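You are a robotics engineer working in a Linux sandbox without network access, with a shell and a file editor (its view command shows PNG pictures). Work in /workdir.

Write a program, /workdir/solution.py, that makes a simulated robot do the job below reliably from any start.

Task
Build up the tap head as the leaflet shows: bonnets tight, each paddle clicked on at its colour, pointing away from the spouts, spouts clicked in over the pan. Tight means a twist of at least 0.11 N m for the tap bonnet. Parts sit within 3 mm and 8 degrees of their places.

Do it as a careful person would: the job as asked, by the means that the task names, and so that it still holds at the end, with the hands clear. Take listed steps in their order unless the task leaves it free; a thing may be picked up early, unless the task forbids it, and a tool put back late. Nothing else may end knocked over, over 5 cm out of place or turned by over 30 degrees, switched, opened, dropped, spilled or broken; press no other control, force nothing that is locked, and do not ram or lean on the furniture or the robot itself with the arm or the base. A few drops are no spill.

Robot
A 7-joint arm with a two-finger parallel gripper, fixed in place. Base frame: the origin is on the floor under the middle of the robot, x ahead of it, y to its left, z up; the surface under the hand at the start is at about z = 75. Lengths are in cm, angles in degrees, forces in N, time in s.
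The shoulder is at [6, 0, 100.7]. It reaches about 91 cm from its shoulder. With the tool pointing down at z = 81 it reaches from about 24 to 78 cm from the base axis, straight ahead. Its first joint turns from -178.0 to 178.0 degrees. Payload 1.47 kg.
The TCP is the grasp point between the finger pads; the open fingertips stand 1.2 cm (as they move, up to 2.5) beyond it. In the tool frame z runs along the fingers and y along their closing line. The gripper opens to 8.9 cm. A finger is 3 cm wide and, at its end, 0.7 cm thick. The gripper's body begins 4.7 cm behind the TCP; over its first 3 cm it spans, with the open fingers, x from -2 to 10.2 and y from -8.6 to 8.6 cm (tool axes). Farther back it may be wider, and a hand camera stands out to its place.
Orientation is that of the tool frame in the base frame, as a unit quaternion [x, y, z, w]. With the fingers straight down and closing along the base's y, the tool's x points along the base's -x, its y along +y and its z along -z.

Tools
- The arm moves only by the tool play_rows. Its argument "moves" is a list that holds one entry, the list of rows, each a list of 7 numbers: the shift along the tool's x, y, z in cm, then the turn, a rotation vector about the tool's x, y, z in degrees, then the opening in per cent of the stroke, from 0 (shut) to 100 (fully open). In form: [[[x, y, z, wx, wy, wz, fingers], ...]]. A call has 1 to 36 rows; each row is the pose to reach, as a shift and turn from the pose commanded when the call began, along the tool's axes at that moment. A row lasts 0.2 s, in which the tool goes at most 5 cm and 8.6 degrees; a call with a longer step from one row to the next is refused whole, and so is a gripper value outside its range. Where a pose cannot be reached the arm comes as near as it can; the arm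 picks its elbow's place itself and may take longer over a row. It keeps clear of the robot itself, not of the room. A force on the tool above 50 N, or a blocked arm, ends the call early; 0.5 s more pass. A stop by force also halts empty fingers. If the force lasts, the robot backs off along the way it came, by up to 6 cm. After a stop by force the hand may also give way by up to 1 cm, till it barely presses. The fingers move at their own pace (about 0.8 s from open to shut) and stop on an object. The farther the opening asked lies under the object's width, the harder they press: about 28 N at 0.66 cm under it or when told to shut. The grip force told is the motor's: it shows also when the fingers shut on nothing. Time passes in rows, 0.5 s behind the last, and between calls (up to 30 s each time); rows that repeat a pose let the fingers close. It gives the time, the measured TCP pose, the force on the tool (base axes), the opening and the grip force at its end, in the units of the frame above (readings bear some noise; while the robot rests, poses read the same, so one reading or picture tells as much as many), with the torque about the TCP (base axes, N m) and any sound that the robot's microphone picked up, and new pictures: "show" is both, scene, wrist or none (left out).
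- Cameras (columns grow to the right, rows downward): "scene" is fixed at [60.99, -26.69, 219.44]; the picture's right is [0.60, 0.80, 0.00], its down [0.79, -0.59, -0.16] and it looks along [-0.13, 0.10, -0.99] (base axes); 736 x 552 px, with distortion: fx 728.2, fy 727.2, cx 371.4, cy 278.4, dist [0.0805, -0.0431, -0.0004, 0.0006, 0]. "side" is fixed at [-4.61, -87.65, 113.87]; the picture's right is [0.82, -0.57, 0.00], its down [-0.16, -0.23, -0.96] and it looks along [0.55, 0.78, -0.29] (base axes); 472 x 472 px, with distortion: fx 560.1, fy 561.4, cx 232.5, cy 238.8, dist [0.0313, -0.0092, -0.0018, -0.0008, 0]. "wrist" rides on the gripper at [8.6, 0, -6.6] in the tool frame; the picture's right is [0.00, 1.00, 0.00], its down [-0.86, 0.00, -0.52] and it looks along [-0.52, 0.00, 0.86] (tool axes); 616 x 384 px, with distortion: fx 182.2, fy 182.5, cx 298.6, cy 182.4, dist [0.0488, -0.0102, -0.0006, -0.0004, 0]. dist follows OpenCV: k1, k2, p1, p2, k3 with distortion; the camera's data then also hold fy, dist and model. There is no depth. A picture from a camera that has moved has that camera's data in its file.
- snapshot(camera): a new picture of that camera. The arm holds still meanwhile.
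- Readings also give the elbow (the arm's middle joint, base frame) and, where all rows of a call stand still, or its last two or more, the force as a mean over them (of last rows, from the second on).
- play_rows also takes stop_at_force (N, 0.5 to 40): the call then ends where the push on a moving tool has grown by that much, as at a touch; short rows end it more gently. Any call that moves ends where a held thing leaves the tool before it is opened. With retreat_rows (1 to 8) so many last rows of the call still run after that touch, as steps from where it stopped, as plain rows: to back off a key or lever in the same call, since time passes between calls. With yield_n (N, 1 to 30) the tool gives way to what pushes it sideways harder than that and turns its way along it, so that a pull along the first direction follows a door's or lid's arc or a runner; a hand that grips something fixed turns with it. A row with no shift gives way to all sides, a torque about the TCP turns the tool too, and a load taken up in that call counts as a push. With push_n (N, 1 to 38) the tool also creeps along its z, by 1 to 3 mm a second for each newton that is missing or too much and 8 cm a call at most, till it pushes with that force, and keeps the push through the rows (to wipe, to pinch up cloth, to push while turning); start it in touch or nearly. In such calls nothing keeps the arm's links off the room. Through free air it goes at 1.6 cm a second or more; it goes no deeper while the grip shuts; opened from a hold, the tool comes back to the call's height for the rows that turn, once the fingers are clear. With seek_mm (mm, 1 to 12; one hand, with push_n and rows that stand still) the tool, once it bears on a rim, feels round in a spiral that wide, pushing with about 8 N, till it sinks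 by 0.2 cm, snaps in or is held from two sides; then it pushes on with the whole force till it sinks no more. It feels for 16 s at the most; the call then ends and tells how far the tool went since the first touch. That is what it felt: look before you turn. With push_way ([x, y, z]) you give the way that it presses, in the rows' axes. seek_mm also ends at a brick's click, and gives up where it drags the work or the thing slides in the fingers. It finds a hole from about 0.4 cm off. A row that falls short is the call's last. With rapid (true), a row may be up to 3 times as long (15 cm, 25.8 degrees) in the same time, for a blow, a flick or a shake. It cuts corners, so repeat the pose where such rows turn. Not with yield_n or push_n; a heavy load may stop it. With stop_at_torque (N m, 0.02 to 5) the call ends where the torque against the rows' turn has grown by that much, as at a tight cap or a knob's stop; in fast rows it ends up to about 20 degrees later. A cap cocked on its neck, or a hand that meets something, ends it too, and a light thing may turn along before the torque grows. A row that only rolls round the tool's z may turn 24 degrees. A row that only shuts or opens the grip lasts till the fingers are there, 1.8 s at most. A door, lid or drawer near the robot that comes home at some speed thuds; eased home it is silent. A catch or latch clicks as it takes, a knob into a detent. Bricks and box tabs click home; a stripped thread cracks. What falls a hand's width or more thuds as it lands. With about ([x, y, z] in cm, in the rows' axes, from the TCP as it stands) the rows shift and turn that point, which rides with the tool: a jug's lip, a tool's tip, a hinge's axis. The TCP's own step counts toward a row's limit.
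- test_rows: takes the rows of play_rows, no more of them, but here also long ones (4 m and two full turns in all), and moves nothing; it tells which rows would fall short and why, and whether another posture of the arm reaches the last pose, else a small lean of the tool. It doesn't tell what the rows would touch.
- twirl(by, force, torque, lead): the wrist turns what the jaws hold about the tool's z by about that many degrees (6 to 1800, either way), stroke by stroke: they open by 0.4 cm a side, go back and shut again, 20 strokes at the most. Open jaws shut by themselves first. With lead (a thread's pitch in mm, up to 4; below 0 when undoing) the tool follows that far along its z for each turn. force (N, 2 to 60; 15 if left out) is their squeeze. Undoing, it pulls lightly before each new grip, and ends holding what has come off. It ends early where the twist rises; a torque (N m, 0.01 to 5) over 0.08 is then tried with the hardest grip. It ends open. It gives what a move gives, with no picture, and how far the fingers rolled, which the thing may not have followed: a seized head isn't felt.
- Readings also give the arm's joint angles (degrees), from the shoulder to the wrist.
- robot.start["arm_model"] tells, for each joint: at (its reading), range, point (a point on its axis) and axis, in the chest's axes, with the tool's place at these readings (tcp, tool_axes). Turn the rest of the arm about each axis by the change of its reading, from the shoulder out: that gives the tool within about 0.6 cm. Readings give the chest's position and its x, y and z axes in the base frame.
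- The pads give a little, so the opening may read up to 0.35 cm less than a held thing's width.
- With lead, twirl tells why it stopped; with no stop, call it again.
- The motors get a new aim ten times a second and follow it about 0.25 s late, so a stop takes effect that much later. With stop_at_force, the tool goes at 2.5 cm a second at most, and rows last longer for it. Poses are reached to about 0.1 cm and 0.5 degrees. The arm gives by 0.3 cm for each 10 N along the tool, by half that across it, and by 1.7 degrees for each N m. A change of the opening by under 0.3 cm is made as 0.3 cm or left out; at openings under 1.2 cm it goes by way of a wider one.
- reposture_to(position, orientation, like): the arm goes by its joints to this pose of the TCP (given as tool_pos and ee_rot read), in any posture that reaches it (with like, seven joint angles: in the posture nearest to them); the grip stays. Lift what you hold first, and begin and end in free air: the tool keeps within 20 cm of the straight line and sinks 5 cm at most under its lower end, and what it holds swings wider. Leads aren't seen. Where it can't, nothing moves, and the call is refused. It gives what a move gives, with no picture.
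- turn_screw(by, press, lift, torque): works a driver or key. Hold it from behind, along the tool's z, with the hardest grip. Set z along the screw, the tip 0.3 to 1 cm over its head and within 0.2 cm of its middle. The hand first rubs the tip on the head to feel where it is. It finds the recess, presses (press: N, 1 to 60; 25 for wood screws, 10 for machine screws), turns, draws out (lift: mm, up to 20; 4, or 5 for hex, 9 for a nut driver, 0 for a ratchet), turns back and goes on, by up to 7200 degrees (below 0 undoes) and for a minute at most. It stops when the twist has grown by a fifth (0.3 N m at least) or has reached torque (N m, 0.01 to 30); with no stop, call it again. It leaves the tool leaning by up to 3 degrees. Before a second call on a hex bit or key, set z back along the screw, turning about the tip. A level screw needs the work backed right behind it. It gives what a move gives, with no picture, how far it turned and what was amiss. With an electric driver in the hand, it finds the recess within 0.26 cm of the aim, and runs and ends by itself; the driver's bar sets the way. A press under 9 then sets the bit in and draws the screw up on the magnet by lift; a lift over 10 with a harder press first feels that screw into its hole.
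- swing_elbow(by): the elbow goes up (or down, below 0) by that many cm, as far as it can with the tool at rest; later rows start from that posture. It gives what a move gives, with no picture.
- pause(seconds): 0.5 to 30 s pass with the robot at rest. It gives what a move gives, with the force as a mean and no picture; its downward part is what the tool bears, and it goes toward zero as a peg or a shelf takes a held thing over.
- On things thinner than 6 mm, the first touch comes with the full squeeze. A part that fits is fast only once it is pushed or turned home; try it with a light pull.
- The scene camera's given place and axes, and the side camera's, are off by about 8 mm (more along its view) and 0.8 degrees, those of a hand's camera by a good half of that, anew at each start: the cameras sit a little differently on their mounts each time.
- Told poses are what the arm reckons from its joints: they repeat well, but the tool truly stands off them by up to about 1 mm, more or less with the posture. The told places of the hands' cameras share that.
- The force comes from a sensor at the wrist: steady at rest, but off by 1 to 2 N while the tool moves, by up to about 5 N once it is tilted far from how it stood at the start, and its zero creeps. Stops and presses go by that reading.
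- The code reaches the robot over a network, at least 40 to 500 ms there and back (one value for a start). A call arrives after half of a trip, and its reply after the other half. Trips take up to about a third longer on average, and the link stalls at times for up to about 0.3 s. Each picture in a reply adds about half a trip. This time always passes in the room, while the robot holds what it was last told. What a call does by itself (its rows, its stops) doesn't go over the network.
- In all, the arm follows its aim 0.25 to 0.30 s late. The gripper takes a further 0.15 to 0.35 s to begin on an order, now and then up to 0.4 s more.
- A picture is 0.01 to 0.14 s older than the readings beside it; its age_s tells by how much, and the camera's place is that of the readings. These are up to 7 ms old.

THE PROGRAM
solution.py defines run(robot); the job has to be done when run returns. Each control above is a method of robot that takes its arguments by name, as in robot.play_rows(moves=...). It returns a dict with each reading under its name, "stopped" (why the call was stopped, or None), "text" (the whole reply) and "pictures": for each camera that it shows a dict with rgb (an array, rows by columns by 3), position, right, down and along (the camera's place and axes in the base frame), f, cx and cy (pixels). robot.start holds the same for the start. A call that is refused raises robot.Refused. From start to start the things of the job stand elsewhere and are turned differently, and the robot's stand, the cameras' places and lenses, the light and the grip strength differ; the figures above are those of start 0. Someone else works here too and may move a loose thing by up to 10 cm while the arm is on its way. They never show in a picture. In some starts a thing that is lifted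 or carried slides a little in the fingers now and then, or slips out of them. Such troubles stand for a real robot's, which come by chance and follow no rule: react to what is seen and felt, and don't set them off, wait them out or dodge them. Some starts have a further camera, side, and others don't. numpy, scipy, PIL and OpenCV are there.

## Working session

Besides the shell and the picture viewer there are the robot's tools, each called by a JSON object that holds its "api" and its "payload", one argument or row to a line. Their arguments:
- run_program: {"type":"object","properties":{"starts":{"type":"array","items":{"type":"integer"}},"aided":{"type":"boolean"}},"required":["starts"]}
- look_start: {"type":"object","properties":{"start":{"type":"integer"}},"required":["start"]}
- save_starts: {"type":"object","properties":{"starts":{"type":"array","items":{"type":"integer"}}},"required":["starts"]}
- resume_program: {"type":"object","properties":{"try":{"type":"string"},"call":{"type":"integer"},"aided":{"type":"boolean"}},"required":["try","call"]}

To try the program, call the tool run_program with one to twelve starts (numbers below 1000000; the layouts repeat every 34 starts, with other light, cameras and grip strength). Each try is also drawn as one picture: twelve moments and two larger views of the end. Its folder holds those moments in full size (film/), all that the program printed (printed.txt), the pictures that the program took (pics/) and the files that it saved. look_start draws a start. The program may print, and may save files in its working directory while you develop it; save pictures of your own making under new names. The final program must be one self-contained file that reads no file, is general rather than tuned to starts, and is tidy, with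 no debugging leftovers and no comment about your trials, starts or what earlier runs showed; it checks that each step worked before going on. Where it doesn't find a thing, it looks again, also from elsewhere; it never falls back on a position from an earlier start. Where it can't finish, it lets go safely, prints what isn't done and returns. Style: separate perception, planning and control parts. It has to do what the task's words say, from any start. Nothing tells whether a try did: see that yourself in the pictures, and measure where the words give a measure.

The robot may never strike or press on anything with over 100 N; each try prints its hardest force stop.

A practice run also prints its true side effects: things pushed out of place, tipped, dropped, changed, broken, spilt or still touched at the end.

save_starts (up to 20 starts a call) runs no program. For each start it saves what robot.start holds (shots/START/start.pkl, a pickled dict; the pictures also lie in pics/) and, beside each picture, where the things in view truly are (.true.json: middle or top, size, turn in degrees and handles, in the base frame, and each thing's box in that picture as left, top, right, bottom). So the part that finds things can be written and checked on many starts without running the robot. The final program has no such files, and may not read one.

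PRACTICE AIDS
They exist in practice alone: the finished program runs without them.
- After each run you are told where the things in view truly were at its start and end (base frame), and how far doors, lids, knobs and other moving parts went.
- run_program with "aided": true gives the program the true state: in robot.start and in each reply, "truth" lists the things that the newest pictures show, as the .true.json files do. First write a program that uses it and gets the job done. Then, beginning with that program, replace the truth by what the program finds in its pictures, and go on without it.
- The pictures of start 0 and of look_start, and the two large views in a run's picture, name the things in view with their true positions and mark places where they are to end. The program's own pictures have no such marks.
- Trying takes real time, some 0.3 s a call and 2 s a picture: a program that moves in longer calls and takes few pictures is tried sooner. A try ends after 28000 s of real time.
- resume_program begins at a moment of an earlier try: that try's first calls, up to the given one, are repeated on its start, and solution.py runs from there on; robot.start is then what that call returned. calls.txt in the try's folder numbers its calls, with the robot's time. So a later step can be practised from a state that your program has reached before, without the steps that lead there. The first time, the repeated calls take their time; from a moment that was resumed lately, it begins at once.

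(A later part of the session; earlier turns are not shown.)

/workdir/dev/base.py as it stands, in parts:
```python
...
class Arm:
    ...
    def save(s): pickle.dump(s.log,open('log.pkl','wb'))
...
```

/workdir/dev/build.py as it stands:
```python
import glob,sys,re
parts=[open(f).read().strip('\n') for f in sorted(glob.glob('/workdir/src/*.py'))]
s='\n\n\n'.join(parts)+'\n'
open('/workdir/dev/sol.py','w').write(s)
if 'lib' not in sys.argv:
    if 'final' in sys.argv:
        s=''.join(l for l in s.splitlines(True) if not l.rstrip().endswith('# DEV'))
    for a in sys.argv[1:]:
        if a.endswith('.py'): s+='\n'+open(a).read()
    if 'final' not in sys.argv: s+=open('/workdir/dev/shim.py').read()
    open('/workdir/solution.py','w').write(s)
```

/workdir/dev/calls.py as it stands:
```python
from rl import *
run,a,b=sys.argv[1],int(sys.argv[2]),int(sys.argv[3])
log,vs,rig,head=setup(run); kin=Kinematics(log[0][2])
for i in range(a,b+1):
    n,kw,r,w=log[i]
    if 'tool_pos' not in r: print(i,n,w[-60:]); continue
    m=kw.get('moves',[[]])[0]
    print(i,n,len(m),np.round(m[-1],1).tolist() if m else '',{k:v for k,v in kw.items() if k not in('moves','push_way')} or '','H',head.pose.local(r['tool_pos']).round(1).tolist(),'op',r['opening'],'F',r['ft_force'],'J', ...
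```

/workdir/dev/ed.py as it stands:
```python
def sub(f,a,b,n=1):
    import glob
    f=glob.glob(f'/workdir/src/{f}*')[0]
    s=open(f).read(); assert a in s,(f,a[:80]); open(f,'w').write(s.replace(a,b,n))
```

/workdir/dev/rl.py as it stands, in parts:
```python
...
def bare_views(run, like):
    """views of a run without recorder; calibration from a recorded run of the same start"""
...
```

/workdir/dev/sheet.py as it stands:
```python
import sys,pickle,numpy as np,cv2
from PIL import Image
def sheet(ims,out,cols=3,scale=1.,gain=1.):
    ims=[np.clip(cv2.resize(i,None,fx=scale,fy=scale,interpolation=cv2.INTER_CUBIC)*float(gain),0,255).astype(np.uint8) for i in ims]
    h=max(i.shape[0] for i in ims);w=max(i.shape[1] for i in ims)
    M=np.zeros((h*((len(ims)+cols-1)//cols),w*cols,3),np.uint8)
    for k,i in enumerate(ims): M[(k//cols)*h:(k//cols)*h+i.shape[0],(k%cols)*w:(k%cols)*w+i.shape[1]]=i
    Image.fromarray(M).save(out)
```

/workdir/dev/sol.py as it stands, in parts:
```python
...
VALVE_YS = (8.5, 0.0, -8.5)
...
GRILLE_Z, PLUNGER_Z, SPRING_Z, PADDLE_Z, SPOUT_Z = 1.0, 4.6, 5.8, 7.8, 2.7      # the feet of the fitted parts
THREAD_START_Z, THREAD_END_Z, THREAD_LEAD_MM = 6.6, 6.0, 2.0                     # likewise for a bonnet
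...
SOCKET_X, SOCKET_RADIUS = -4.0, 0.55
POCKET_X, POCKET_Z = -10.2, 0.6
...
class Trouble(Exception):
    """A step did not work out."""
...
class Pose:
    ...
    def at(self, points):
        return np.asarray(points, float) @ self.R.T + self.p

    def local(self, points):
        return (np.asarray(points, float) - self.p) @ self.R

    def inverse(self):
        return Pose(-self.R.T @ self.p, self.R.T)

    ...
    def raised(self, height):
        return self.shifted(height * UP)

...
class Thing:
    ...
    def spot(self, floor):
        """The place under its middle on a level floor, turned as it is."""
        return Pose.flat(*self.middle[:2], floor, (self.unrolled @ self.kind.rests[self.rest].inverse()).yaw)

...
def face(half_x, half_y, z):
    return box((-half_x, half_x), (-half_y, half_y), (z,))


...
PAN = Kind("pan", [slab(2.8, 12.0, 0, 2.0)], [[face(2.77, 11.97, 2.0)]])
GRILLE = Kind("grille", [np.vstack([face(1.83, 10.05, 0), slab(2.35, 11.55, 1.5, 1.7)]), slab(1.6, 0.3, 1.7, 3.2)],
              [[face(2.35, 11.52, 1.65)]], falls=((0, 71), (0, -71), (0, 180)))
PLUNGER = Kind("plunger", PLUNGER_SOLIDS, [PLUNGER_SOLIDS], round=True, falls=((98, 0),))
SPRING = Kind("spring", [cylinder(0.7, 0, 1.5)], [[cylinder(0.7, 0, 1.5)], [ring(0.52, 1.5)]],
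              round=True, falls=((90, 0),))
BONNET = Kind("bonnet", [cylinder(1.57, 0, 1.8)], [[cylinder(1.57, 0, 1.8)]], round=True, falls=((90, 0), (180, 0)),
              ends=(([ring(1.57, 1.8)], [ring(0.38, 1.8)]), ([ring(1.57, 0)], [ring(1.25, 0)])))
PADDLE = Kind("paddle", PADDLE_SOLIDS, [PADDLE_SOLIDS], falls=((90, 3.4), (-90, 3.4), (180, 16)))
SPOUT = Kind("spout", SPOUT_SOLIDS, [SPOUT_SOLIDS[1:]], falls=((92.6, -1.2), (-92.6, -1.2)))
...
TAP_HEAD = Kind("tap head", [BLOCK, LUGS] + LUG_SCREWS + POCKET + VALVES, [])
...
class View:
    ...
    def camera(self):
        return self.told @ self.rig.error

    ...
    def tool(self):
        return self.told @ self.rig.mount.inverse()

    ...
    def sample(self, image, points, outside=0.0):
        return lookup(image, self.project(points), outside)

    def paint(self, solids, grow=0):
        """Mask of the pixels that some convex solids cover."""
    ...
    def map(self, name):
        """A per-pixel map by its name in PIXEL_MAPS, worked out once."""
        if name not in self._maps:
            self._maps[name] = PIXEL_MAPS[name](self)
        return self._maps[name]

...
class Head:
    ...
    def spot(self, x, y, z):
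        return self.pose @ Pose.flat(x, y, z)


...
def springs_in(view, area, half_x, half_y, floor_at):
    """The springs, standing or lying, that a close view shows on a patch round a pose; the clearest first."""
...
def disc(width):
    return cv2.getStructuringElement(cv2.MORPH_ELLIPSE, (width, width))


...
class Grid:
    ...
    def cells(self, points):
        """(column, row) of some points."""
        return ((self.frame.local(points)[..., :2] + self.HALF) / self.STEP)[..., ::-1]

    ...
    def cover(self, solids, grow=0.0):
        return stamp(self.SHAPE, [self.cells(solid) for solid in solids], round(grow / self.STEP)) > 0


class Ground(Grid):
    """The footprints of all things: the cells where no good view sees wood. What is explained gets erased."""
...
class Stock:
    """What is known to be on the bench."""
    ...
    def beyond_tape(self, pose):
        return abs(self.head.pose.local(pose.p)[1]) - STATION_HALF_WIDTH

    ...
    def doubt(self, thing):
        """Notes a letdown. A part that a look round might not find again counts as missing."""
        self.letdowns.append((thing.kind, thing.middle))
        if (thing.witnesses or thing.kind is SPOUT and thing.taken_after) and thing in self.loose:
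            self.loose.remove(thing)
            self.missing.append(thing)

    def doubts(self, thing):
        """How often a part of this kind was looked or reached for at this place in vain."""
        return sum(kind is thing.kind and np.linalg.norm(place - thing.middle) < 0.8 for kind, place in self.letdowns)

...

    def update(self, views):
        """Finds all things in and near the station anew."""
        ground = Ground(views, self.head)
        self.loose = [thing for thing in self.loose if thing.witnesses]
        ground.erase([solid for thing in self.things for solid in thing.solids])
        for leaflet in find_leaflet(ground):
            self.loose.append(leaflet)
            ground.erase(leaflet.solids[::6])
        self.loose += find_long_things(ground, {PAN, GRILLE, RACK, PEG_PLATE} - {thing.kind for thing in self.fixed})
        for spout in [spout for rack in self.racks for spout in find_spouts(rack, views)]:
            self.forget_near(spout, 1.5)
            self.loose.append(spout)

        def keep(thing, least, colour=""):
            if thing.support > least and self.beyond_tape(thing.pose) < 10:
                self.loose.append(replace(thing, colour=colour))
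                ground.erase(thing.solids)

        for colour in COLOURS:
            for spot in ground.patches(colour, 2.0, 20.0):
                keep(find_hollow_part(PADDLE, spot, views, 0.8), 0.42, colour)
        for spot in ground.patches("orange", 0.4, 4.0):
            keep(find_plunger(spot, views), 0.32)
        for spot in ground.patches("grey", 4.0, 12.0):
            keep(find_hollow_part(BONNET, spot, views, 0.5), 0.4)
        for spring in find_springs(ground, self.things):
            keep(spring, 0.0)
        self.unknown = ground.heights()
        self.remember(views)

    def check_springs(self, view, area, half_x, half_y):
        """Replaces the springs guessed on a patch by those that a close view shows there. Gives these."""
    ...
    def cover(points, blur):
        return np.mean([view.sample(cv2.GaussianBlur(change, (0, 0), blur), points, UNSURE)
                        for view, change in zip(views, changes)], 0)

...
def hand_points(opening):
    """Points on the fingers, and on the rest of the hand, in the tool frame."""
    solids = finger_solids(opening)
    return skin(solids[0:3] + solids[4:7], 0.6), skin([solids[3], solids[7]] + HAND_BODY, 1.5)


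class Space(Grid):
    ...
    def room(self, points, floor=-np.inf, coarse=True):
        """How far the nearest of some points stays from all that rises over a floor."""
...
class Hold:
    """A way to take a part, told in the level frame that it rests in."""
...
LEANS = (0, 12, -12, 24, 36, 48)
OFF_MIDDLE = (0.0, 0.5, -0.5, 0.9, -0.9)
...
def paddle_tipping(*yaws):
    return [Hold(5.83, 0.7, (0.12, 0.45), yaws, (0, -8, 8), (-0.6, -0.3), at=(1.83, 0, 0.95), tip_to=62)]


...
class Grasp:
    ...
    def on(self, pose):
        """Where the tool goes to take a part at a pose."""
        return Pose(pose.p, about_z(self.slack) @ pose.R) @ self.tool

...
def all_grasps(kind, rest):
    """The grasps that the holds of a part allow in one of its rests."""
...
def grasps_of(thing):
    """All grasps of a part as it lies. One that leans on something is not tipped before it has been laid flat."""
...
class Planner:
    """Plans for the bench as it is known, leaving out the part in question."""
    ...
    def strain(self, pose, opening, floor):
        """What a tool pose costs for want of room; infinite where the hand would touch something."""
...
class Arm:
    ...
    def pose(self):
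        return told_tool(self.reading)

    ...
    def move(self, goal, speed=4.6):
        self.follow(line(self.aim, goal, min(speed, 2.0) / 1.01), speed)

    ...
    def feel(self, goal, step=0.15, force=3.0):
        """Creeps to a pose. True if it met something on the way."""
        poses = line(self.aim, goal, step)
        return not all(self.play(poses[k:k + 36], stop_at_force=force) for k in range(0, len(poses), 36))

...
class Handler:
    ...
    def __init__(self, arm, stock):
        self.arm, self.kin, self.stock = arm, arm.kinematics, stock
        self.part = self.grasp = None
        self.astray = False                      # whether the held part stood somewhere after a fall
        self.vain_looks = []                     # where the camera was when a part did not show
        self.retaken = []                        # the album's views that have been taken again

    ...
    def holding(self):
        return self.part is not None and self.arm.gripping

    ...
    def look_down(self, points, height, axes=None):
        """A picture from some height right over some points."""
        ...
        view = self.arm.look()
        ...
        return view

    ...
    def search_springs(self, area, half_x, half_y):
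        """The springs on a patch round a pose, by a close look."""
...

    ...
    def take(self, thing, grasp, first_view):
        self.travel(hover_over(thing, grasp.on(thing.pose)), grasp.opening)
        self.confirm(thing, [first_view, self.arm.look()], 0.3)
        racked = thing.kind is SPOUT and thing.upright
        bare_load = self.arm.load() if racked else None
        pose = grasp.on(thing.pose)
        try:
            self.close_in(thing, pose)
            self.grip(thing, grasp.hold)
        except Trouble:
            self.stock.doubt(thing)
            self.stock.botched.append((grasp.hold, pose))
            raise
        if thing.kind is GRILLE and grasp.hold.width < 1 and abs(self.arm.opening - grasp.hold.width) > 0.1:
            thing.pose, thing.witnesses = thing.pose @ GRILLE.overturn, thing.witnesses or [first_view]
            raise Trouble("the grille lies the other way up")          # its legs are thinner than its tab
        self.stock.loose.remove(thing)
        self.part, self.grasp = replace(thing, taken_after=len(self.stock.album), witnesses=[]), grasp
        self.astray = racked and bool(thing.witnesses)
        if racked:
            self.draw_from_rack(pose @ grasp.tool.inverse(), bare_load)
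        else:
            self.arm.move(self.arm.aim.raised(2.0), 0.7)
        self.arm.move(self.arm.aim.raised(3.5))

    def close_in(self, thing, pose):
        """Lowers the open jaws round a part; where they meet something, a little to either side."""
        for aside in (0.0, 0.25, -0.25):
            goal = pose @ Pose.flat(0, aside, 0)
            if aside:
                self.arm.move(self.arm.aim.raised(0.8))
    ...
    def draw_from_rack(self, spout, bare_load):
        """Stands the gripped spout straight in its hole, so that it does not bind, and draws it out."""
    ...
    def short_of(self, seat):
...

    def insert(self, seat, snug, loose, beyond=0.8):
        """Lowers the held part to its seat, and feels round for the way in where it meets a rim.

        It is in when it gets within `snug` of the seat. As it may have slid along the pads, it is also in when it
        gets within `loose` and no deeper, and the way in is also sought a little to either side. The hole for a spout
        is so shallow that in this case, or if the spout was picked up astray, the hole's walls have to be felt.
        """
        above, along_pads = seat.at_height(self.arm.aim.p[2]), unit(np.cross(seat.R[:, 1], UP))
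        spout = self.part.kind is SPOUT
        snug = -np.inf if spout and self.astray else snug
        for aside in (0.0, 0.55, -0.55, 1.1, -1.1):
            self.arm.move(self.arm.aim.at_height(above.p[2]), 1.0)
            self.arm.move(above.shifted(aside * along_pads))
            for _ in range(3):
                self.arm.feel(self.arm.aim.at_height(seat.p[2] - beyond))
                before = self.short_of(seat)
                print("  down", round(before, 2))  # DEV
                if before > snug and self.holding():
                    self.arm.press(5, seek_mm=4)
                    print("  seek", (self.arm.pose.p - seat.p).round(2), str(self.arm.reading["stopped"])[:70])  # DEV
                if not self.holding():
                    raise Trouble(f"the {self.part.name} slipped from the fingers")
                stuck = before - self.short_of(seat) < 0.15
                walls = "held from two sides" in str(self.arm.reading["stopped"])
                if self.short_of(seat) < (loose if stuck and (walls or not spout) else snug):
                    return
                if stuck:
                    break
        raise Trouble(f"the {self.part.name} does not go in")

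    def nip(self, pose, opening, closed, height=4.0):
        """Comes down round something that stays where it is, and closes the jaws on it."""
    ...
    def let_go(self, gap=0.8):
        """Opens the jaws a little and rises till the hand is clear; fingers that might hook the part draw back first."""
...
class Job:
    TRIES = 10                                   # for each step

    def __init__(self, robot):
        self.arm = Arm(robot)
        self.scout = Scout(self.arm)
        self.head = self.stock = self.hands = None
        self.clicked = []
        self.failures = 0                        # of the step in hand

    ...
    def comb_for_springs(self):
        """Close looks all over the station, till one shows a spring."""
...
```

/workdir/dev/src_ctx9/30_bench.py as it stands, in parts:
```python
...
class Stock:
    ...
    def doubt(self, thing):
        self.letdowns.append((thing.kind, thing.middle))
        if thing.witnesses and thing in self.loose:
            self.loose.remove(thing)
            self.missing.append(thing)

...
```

View /workdir/v/a.png

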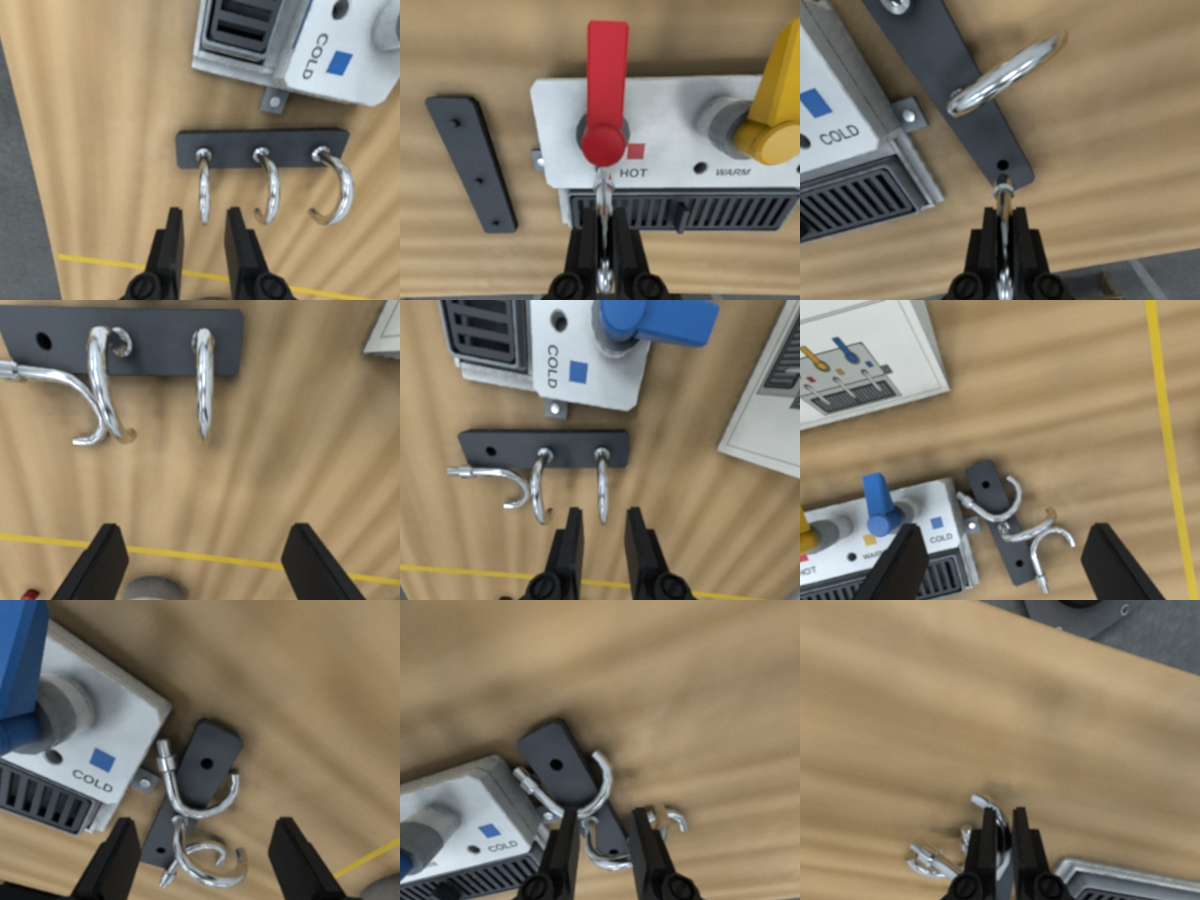

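```bash
cd /workdir && cat > dev/exp.py <<'E'
def experiment(job, steps):
    arm = job.arm
    def show(tag):
        r = arm.robot.snapshot(camera='wrist'); tool = arm.pose
        t = min((t for t in r['truth'] if t['name'] == 'spout'), key=lambda t: np.linalg.norm(t['centre'] - tool.p))
        print(tag, 'tool', job.head.pose.local(tool.p).round(2), 'spout', job.head.pose.local(np.array(t['centre'])).round(2), {k: v for k, v in t.items() if k not in ('centre', 'box', 'name')}, arm.opening)
    show('start')
    spout = Thing(SPOUT, job.head.spot(SOCKET_X, 8.5, SPOUT_Z)); hands = job.hands
    hands.part, hands.grasp = spout, all_grasps(SPOUT, 0)[0]; arm.grip = 0.0
    seat = spout.pose @ hands.grasp.tool; print('seat', job.head.pose.local(seat.p).round(2))
    press = arm.press
    def pressing(*a, **k): press(*a, **k); show('pressed')
    arm.press = pressing
    try: hands.insert(seat, 0.5, 0.95, beyond=0.6)
    except Trouble as e: print(e)
    show('end')
E
echo "038_start234|fitting the spout of the red" > dev/resume.txt; python dev/build.py dev/resume.py dev/exp.py
```

```text
(no output)
```

{"api": "resume_program", "payload": {
  "try": "037_start234",
  "call": 529,
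  "aided": true
}}

```text
start 234: the program ran to its end; ended at 1510 s after 22 calls; force stops 0; side effects: taps spout hot is still touched; picture: runs/039_start234/film.png
truly, at the start (base frame, cm): drip pan middle [41.3, 18.7, 76.0], turned -99.0 degrees; drip grille middle [41.8, -28.8, 76.6], turned 93.0 degrees; tap plunger middle [74.8, 4.1, 77.3], turned -138.0 degrees; tap spring middle [74.1, 9.5, 75.7], turned 20.0 degrees; tap plunger middle [48.6, 12.8, 77.3], turned -166.0 degrees; tap spring middle [49.2, -3.0, 75.7], turned 97.0 degrees; tap plunger middle [68.0, 32.6, 77.3], turned 47.0 degrees; tap spring middle [38.3, 40.3, 75.7], turned -143.0 degrees; tap bonnet middle [43.3, 37.9, 75.9], turned 147.0 degrees; red tap paddle middle [50.3, -31.2, 76.0], turned -34.0 degrees; spout middle [55.3, -17.8, 79.3], turned 13.0 degrees; tap bonnet middle [50.1, 46.6, 75.9], turned 169.0 degrees; yellow tap paddle middle [59.2, -26.1, 76.0], turned -99.0 degrees; spout middle [61.2, -16.5, 79.3], turned 13.0 degrees; tap bonnet middle [64.3, 38.7, 75.9], turned 21.0 degrees; blue tap paddle middle [72.1, -32.4, 76.0], turned 45.0 degrees
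truly, at the end (base frame, cm): drip pan middle [55.3, 6.1, 76.6], turned -90.0 degrees; drip grille middle [55.3, 6.1, 77.6], turned 90.0 degrees; tap plunger middle [65.6, -2.4, 81.9], turned -38.0 degrees; tap spring middle [65.6, -2.4, 81.6], turned -72.0 degrees; tap plunger middle [65.5, 14.6, 81.9], turned -176.0 degrees; tap spring middle [65.5, 14.6, 81.6], turned 109.0 degrees; tap plunger middle [65.5, 6.1, 81.9], turned 21.0 degrees; tap spring middle [65.6, 6.1, 81.6], turned -162.0 degrees; tap bonnet middle [65.5, 6.0, 81.9], turned 108.0 degrees; red tap paddle middle [67.3, 14.5, 83.8], turned -92.0 degrees; spout middle [58.7, 14.5, 81.8], turned -89.0 degrees; tap bonnet middle [65.5, 14.5, 81.9], turned 105.0 degrees; yellow tap paddle middle [67.3, 6.1, 83.8], turned -88.0 degrees; spout middle [61.2, -16.5, 79.3], turned 12.0 degrees; tap bonnet middle [65.5, -2.5, 81.9], turned -14.0 degrees; blue tap paddle middle [67.4, -2.5, 83.8], turned -90.0 degrees
real 49 cpu 1 | [22] end tool [-4.73  8.59 10.15] spout [-6.76  8.4   6.82] {'size': [1.6, 7.3, 7.9], 'yaw': -89.0, 'tilt': 1, 'foot_top_z': [77.8, 85.7]} 0.99
```

```bash
cd /workdir && cut -c1-220 runs/039_start234/out.txt; dev/py dev/calls.py 039_start234 1 22 | cut -c1-250
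```

```text
[1] start tool [-4.96  8.39 12.3 ] spout [-6.96  8.3   8.42] {'size': [1.6, 7.3, 7.9], 'yaw': -90.0, 'tilt': 5, 'foot_top_z': [79.1, 87.6]} 0.99
[1] seat [-5.    8.5   9.69]
[3]   down 1.92
[5] pressed tool [-5.01  8.47 10.48] spout [-7.06  8.4   6.62] {'size': [1.6, 7.3, 7.9], 'yaw': -89.0, 'tilt': 4, 'foot_top_z': [77.4, 85.8]} 0.99
[5]   seek [-0.01 -0.03  0.8 ] stopped in row 4: it sank and bears again, or is held from two sides; 
[6]   down 0.81
[8] pressed tool [-4.59  8.54 10.39] spout [-6.76  8.5   6.82] {'size': [1.6, 7.3, 7.9], 'yaw': -90.0, 'tilt': 1, 'foot_top_z': [77.8, 85.8]} 0.99
[8]   seek [0.41 0.04 0.71] None
[11]   down 1.96
[13] pressed tool [-5.56  8.48 11.48] spout [-7.66  8.5   8.02] {'size': [1.6, 7.3, 7.9], 'yaw': -91.0, 'tilt': 0, 'foot_top_z': [79.0, 87.0]} 0.99
[13]   seek [-0.56 -0.02  1.8 ] None
[14]   down 1.8
[16] pressed tool [-5.49  8.59 11.4 ] spout [-7.56  8.6   8.02] {'size': [1.6, 7.3, 7.9], 'yaw': -91.0, 'tilt': 1, 'foot_top_z': [79.0, 87.0]} 0.99
[16]   seek [-0.49  0.09  1.72] None
[19]   down 1.7
[21] pressed tool [-4.73  8.59 10.15] spout [-6.76  8.4   6.82] {'size': [1.6, 7.3, 7.9], 'yaw': -89.0, 'tilt': 1, 'foot_top_z': [77.8, 85.7]} 0.99
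[21]   seek [0.27 0.09 0.47] stopped in row 4: it sank and bears again, or is held from two sides; 
[22] end tool [-4.73  8.59 10.15] spout [-6.76  8.4   6.82] {'size': [1.6, 7.3, 7.9], 'yaw': -89.0, 'tilt': 1, 'foot_top_z': [77.8, 85.7]} 0.99Traceback (most recent call last):
  File "/workdir/dev/calls.py", line 3, in <module>
    log,vs,rig,head=setup(run); kin=Kinematics(log[0][2])
                    ~~~~~^^^^^
  File "/workdir/dev/rl.py", line 24, in setup
    log=load(run); vs,rig=views(log)
                          ~~~~~^^^^^
  File "/workdir/dev/rl.py", line 15, in views
    rig=rig or Rig(told_tool(s).inverse()@told_camera(s['pictures']['wrist']))
                                                      ~~~~~~~~~~~~~^^^^^^^^^
KeyError: 'wrist'
```

```bash
cd /workdir
cat > /tmp/w.py <<'E'
from rl import *
from collections import Counter
from PIL import Image
vs,rig,head,kin=bare_views('037_start231','038_start231')
print([(v.i,int(v.camera.p[2])) for v in vs[-40:]])
sv=vs[-13:-3] if 0 else None
hi=[k for k in range(len(vs)-9) if all(v.camera.p[2]>101.5 for v in vs[k:k+10])]
print(hi[-5:]); sv=vs[hi[-1]:hi[-1]+10]
fixed=[Thing(TAP_HEAD,head.pose),Thing(PAN,head.spot(POCKET_X,0,POCKET_Z)),Thing(GRILLE,head.spot(POCKET_X,0,GRILLE_Z)),Thing(PADDLE,head.spot(0,8.5,PADDLE_Z))]+[Thing(k,head.spot(0,y,z)) for y in VALVE_YS for k,z in ((PLUNGER,PLUNGER_Z),(BONNET,THREAD_END_Z))]
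st=Stock(head,fixed); st.update(sv)
for t in st.loose: print(t.name,t.rest,head.pose.local(t.middle).round(1),round(t.support,2),round(t.pose.yaw))
f=[t for t in st.loose if t.colour=='yellow'][0]
pl=Planner(kin,st,f); c=Counter()
for g in grasps_of(f):
    pose=g.on(f.pose); fi,bo=hand_points(round(g.opening,1))
    c[g.hold.width,g.hold.tip_to,'body' if pl.space.room(pose.at(bo))<.3 else '', 'fing' if pl.space.room(pose.at(fi),75.1,False)<.04 else '']+=1
print(dict(c))
H=pl.space.heights; im=cv2.applyColorMap(np.clip(H*20,0,255).astype(np.uint8),cv2.COLORMAP_JET)[...,::-1].copy()
im[pl.space.cover(f.solids)]=(255,255,255)
c0=pl.space.cells(f.middle).astype(int); im=im[c0[1]-90:c0[1]+90,c0[0]-110:c0[0]+110][::-1,::-1]
Image.fromarray(np.hstack([cv2.resize(im,None,fx=2,fy=2,interpolation=0),vs[-1].picture[:360]])).save('v/a.png')
pickle.dump(dict(head=(head.pose.p,head.pose.R,head.colours)),open('/tmp/x.pkl','wb'))
E
dev/py /tmp/w.py | cut -c1-900
```

```text
[(648, 102), (650, 102), (652, 102), (654, 102), (656, 102), (658, 102), (660, 96), (662, 96), (666, 96), (668, 96), (670, 96), (672, 102), (675, 102), (677, 102), (679, 102), (681, 102), (683, 102), (685, 102), (687, 102), (689, 102), (691, 102), (693, 102), (695, 96), (697, 96), (701, 94), (703, 95), (705, 102), (707, 102), (709, 102), (711, 102), (713, 102), (715, 102), (717, 102), (719, 102), (721, 102), (723, 102), (725, 102), (728, 102), (730, 96), (732, 96)]
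[203, 204, 218, 219, 220]
leaflet 0 [17.4 -2.4 13.2] 0.0 5
spout rack 0 [ -6.9 -21.6   0.9] 0.43 94
peg plate 0 [-6.8 21.5  0.5] 0.5 90
spout 0 [ -0.9 -24.2   4.4] 0.38 94
spout 0 [ -6.9 -24.6   4.4] 0.39 94
spout 0 [-12.9 -25.    4.4] 0.4 94
yellow paddle 2 [  4.2 -21.8   1.1] 0.73 -74
blue paddle 0 [  7.4 -38.6   0.9] 0.81 -20
spring 0 [-12.5 -50.6   0.7] 0.4 0
spring 0 [-10.2  50.8   0.7] 0.47 0
spring 0 [-10.1  53.5   0.7] 0.41 0
spring 0 [-9.1 49.5  0.7] 0.44 0
spring 0 [ -2.3 -53.9   0.7] 0.33 0
spring 0 [ 4.1 50.2  0.7] 0.43 0
{(5.83, 62, 'body', ''): 18, (1.9, None, 'body', 'fing'): 173, (1.9, None, '', 'fing'): 3}
```

View /workdir/v/a.png

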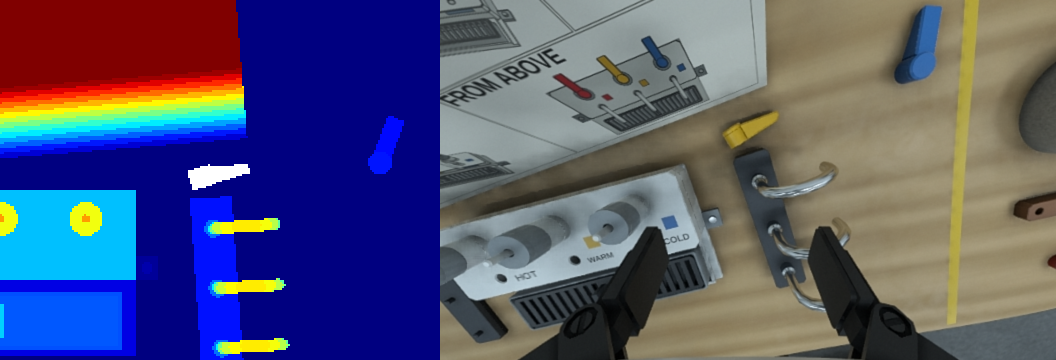

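```bash
cd /workdir && cat dev/stuck.py; cat > /tmp/e.py <<'E'
from ed import sub
sub('55','''def paddle_tipping(*yaws):
    return [Hold(5.83, 0.7, (0.12, 0.45), yaws, (0, -8, 8), (-0.6, -0.3), at=(1.83, 0, 0.95), tip_to=62)]
''','''def paddle_lying(tipping_yaws, hub_width, lever_width):
    """By its ends, to tip it over; or by its hub, its ends or its lever, to lay it down elsewhere."""
    return [Hold(5.83, 0.7, (0.12, 0.45), tipping_yaws, (0, -8, 8), (-0.6, -0.3), at=(1.83, 0, 0.95), tip_to=62),
            Hold(hub_width, 0.7, (0.3, 1.0), (0, 180), LEANS, OFF_MIDDLE, at=(0, 0, 0.95)),
            Hold(5.83, 0.7, (0.12, 0.6), (90, 270), LEANS + (-24,), OFF_MIDDLE, at=(1.83, 0, 0.6)),
            Hold(lever_width, 0.7, (0.15, 0.7), (0, 180), LEANS + (-24,), OFF_MIDDLE, at=(3.6, 0, 0.7))]
''')
sub('55','''OFF_MIDDLE)]]
    + [tipping + [Hold(width, 0.7, (0.3, 1.0), (0, 180), LEANS, OFF_MIDDLE, at=(0, 0, 0.95))]
       for tipping, width in ((paddle_tipping(90), 1.9), (paddle_tipping(270), 1.9), (paddle_tipping(90, 270), 2.16))],
''','''OFF_MIDDLE)],
             paddle_lying((90,), 1.9, 1.3), paddle_lying((270,), 1.9, 1.3), paddle_lying((90, 270), 2.16, 1.6)],
''')
sub('55','''                strain = self.strain(pose, options[k].opening, floor)
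''','''                strain = self.strain(pose, options[k].opening, floor)
                if np.isfinite(strain) and self.space.room(pose.at(hand_points(round(width, 1))[0]), floor, coarse=False) < 0:
                    continue                     # the jaws would close on something else
''')
E
dev/py /tmp/e.py; python dev/build.py lib; dev/py /tmp/w.py | tail -1 | cut -c1-900
```

```text
"""how often a fallen part has no grasp"""
from dry import *
import collections
def state(f,stage):
    st=load_stock(f); run=os.path.basename(f)[6:-6]; kin=Kinematics(load(run)[0][2]); h=st.head
    order=[PAN,GRILLE,PLUNGER,SPRING,BONNET,PADDLE,SPOUT]; done=order[:order.index(stage)]
    src=[t for t in st.loose if t.kind is stage and abs(h.pose.local(t.pose.p)[1])<42.5 and h.pose.local(t.pose.p)[0]<20]
    st.loose=[t for t in st.loose if t.kind not in done]
    for k in done:
        if k in (PAN,GRILLE): st.fixed.append(Thing(k,h.spot(POCKET_X,0,POCKET_Z if k is PAN else GRILLE_Z)))
        else: st.fixed+=[Thing(k,h.spot(0,y,{PLUNGER:PLUNGER_Z,SPRING:SPRING_Z,BONNET:THREAD_END_Z,PADDLE:PADDLE_Z}[k])) for y in VALVE_YS]
    return st,kin,src
def one(a):
    f,name,n=a; kind=KINDS[name]; st,kin,src=state(f,kind); rng=np.random.default_rng(1); res=[]
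    base=list(st.loose)
    while len(res)<n:
        s=src[rng.integers(len(src))]; st.loose=[t for t in base if t is not s]
        where='near' if rng.random()<.6 else 'head'
        c=s.pose.p+np.r_[rng.normal(0,3.5,2),0] if where=='near' else st.head.pose.at([rng.uniform(-17,10),rng.uniform(-19,19),0])
        rest=rng.integers(0 if kind is not SPOUT else 1,len(kind.rests))
        t=Thing(kind,kind.laid(rest,Pose.flat(c[0],c[1],75,rng.uniform(0,360))),witnesses=[1],support=.5)
        P=Planner(kin,st,None); pts=skin(t.solids,.4)
        if P.space.room(pts,75.0,coarse=False)<0:
            hs=floor_height(pts,st.things,{x.kind for x in st.things})
            if hs.max()>79.3 or (hs>75.1).mean()<.3 or P.space.room(pts+5*UP,75.0,coarse=False)<0: continue
            t.pose=t.pose.raised(hs.max()-75)
            for _ in range(2): t.pose=lodged(t,st.things)
            if Thing(kind,t.pose).rest!=rest or (floor_height(skin(t.solids,.4),st.things,{x.kind for x in st.things},.2)-skin(t.solids,.4)[:,2]).max()>.3: continue
            where+='/on'
        st.loose.append(t); P=Planner(kin,st,t); plan=P.to_free_spot(t)
        ok='ok' if plan else 'drag' if hasattr(P,'to_drag') and P.to_drag(t) else 'nograsp' if not any(P.grasps(t)) else 'nogoal'
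        res.append((where,ok,os.path.basename(f)[6:-6],st.head.pose.local(t.middle).round().tolist(),int(rest)))
    return res
if __name__=='__main__':
    from multiprocessing import Pool
    cv2.setNumThreads(1)
    fs={int(f.split('start')[1].split('_')[0])%34:f for f in sorted(glob.glob('/tmp/stock_*_0.pkl'))}
    for name in sys.argv[2:]:
        with Pool(2) as p: R=sum(p.map(one,[(fs[k],name,int(sys.argv[1])) for k in sorted(fs)[::3]]),[])
        c=collections.defaultdict(collections.Counter)
        for r in R: c[r[0]][r[1]]+=1
        print(name,{k:dict(v) for k,v in sorted(c.items())})
        print('  ',[(r[0],r[1][2],*map(int,r[3]),r[4]) for r in R if r[1].startswith('no')][:14])
{(5.83, 62, 'body', ''): 18, (1.9, None, 'body', 'fing'): 173, (1.9, None, '', 'fing'): 3, (5.83, None, 'body', ''): 69, (5.83, None, 'body', 'fing'): 43, (5.83, None, '', ''): 2, (5.83, None, '', 'fing'): 6, (1.3, None, 'body', ''): 117, (1.3, None, 'body', 'fing'): 19}
```

```bash
cd /workdir && cat > /tmp/e.py <<'E'
from ed import sub
# spouts: count, acceptance
sub('30','''        if (thing.witnesses or thing.kind is SPOUT and thing.taken_after) and thing in self.loose:
''','''        if thing.witnesses and thing in self.loose:
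''')
sub('30','''        ground = Ground(views, self.head)
        self.loose = [thing for thing in self.loose if thing.witnesses]
''','''        ground = Ground(views, self.head)
        racked = [thing for thing in self.loose if thing.kind is SPOUT and not thing.witnesses]
        self.loose = [thing for thing in self.loose if thing.witnesses]
''')
sub('30','''            self.loose.append(spout)

        def keep''','''            self.loose.append(replace(spout, taken_after=len(self.album) + len(views)))
        self.count_spouts(racked)

        def keep''')
sub('30','''    def update(self, views):
''','''    def count_spouts(self, racked):
        """Keeps as many spouts on the list of missing parts as are unaccounted for; some stood in the rack till now."""
        seen = [thing for thing in self.things if thing.kind is SPOUT]
        racked.sort(key=lambda spout: -min([np.linalg.norm(spout.pose.p - other.pose.p) for other in seen], default=0))
        gone = [thing for thing in self.missing if thing.kind is SPOUT] + racked
        self.missing = [thing for thing in self.missing if thing.kind is not SPOUT] + gone[:max(len(VALVE_YS) - len(seen), 0)]

    def update(self, views):
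''')
sub('80','''        It is in when it gets within `snug` of the seat. As it may have slid along the pads, it is also in when it
        gets within `loose` and no deeper, and the way in is also sought a little to either side. The hole for a spout
        is so shallow that in this case, or if the spout was picked up astray, the hole's walls have to be felt.
''','''        It is in when it gets within `snug` of the seat. As it may have slid along the pads, it is also in when it
        gets within `loose` and no deeper, and the way in is also sought a little to either side. The hole for a spout
        is so shallow that in this case, or if the spout is not sure to sit well in the fingers, the hole's walls have
        to be felt; it is also in when it has sunk between them by the hole's depth.
''')
sub('80','''                walls = "held from two sides" in str(self.arm.reading["stopped"])
                if self.short_of(seat) < (loose if stuck and (walls or not spout) else snug):
                    return
                if stuck:
                    break
''','''                walls = "held from two sides" in str(self.arm.reading["stopped"])
                if self.short_of(seat) < (loose if stuck and (walls or not spout) else snug) \\
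                        or spout and walls and 0.9 < before - self.short_of(seat) < 1.5 and self.short_of(seat) < 1.5:
                    return
                if stuck:
                    break
            self.astray = True
''')
sub('80','''# whether the held part stood somewhere after a fall''','''# whether the held part may sit badly in the fingers''')
# lifting with a force stop
sub('80','''        self.stock.loose.remove(thing)
        self.part, self.grasp = replace(thing, taken_after=len(self.stock.album), witnesses=[]), grasp
        self.astray = racked and bool(thing.witnesses)
        if racked:
            self.draw_from_rack(pose @ grasp.tool.inverse(), bare_load)
        else:
            self.arm.move(self.arm.aim.raised(2.0), 0.7)
        self.arm.move(self.arm.aim.raised(3.5))
''','''        self.stock.loose.remove(thing)
        self.part, self.grasp = replace(thing, taken_after=len(self.stock.album), witnesses=[]), grasp
        self.astray = racked and bool(thing.witnesses)
        if racked:
            self.draw_from_rack(pose @ grasp.tool.inverse(), bare_load)
        elif self.arm.feel(self.arm.aim.raised(2.0), 0.5, 9.0):
            if not self.holding():
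                raise Trouble(f"the {thing.name} slipped from the fingers")
            self.stock.loose.append(thing)
            self.stock.botched.append((grasp.hold, pose))
            self.let_go()
            raise Trouble(f"the {thing.name} does not come up")
        self.arm.move(self.arm.aim.raised(3.5))
''')
sub('80','TRIES = 10  ','TRIES = 14  ')
E
dev/py /tmp/e.py; python dev/build.py lib; time dev/py dev/stuck.py 20 paddle spout plunger 2>&1 | cut -c1-600
```

```text
paddle {'head': {'ok': 16}, 'head/on': {'ok': 33}, 'near': {'ok': 170, 'nograsp': 1}}
   [('near', 'g', -3, -29, 1, 3)]
spout {'head': {'ok': 7}, 'head/on': {'ok': 77}, 'near': {'ok': 27, 'nograsp': 2}, 'near/on': {'ok': 106, 'nograsp': 1}}
   [('near', 'g', 9, -14, 1, 2), ('near/on', 'g', 8, -17, 2, 2), ('near', 'g', 4, -18, 1, 2)]
plunger {'head': {'ok': 28}, 'head/on': {'ok': 11}, 'near': {'ok': 158, 'nograsp': 4}, 'near/on': {'ok': 18, 'nograsp': 1}}
   [('near', 'g', 5, -5, 1, 1), ('near/on', 'g', 9, 1, 2, 1), ('near', 'g', 15, 30, 1, 1), ('near', 'g', 7, 10, 1, 1), ('near', 'g', 19, 29, 2, 0)]
real	0m37.741s
user	1m8.272s
sys	0m1.186s
```

```bash
cd /workdir && cat > /tmp/e.py <<'E'
from ed import sub
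sub('27','''def springs_in(view, area, half_x, half_y, floor_at):
    """The springs, standing or lying, that a close view shows on a patch round a pose; the clearest first."""
''','''def springs_in(view, area, half_x, half_y, floor_at, others):
    """The springs, standing or lying, that a close view shows on a patch round a pose; the clearest first.

    What shows on some other solids does not count. On a small patch, faint stripes will do.
    """
''')
sub('27','''    shown = cv2.erode(view.sample(view.map("open"), points), disc(15), borderValue=0) > 0.99
''','''    shown = cv2.erode(view.sample(view.map("open"), points), disc(15), borderValue=0) > 0.99
    shown &= view.sample(view.paint(others), points) == 0
    faint = 0.45 if max(half_x, half_y) < 2 else 0.6
''')
sub('27','(stripes, 0.6))','(stripes, faint))')
sub('30','''        found = springs_in(view, area, half_x, half_y, partial(floor_height, things=self.things))
''','''        others = [solid for thing in self.things if thing.kind in (PAN, GRILLE, BONNET, PADDLE, SPOUT) for solid in thing.solids]
        found = springs_in(view, area, half_x, half_y, partial(floor_height, things=self.things), others)
''')
sub('80','''        if part.kind is SPRING and all(self.stock.doubts(thing) for thing in things):
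            things = self.comb_for_springs() or things
''','''        if part.kind is SPRING and (self.failures or not things) and not any(thing.witnesses for thing in things):
            things = self.comb_for_springs(sorted(things, key=self.stock.promise, reverse=True))
''')
sub('80','''    def comb_for_springs(self):
        """Close looks all over the station, till one shows a spring."""
        for row, x in enumerate((-12, -21, -3, 6)):
            for y in range(-40, 41, 10):
                with suppress(Trouble):
                    springs = self.hands.search_springs(self.head.spot(x, y * (-1) ** row, 0), 4.5, 5.0)
                    if springs := [spring for spring in springs if not self.stock.doubts(spring)]:
                        return springs
        return []
''','''    def comb_for_springs(self, guesses):
        """Close looks till one shows a spring: at the guesses in the station, all over it, then at those outside."""
        spots = [(guess.spot(guess.bottom), 1.0, 1.0) for guess in guesses]
        inside, outside = ([spot for spot in spots if (self.stock.beyond_tape(spot[0]) > 0) == out] for out in (False, True))
        rows = [(self.head.spot(x, y * (-1) ** row, 0), 4.5, 5.0)
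                for row, x in enumerate((-12, -21, -3, 6)) for y in range(-40, 41, 10)]
        for patch in inside + rows + outside:
            with suppress(Trouble):
                springs = self.hands.search_springs(*patch)
                if springs := [spring for spring in springs if self.stock.doubts(spring) <= (self.failures + 1) // 2]:
                    return springs
        return []
''')
sub('80','''        return self.stock.check_springs(self.look_down(area.at(face(half_x, half_y, 1.5)), 13), area, half_x, half_y)
''','''        view = self.look_down(area.at(face(half_x, half_y, 1.5)), 13 if half_x > 2 else 12)
        springs = self.stock.check_springs(view, area, half_x, half_y)
        if not springs and half_x < 2:
            self.vain_looks.append(view.told.p)
        return springs
''')
E
dev/py /tmp/e.py; python dev/build.py lib; grep -n "springs_in" dev/*.py | grep -v "^dev/sol" | cut -c1-100
```

```text
(no output)
```

```bash
cd /workdir && dev/py dev/dry.py 2>&1 | tail -9 | cut -c1-200; python dev/build.py; cat > dev/ok.py <<'E'
"""end check from the recorded truth of aided runs"""
import sys,glob
for d in sorted(glob.glob(f'/workdir/runs/{sys.argv[1]}_*')):
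    L=open(d+'/out.txt').read().splitlines()
    print('==',d[-12:],L[-1][:60])
    for l in L:
        if 'While' in l or 'traced' in l or 'Error' in l: print('  ',l.replace('While ','').replace('fitting the ','').replace('the arm was stopped: stopped in','').replace('; the commanded pose is now the measured one','').replace('array','')[:150])
E
```

```text
[30, 31] missing
022_start141 L5 (stage blue paddle[15, -20])
018_start112 L10 (stage spring[-3, 31]1)
018_start113 L11 (stage spring[-15, 11]1) | (stage spring[-22, 16]1)
028_start187 L17 (stage yellow paddle[1, -31])
028_start189 L19 (stage spring[-9, 31]1)
017_start92 L24 (stage spring[-15, -8]1) | (stage spring[-20, 4]1)
017_start96 L28 (stage spring[-7, 15]1) | (stage spring[-20, 14]1)
```

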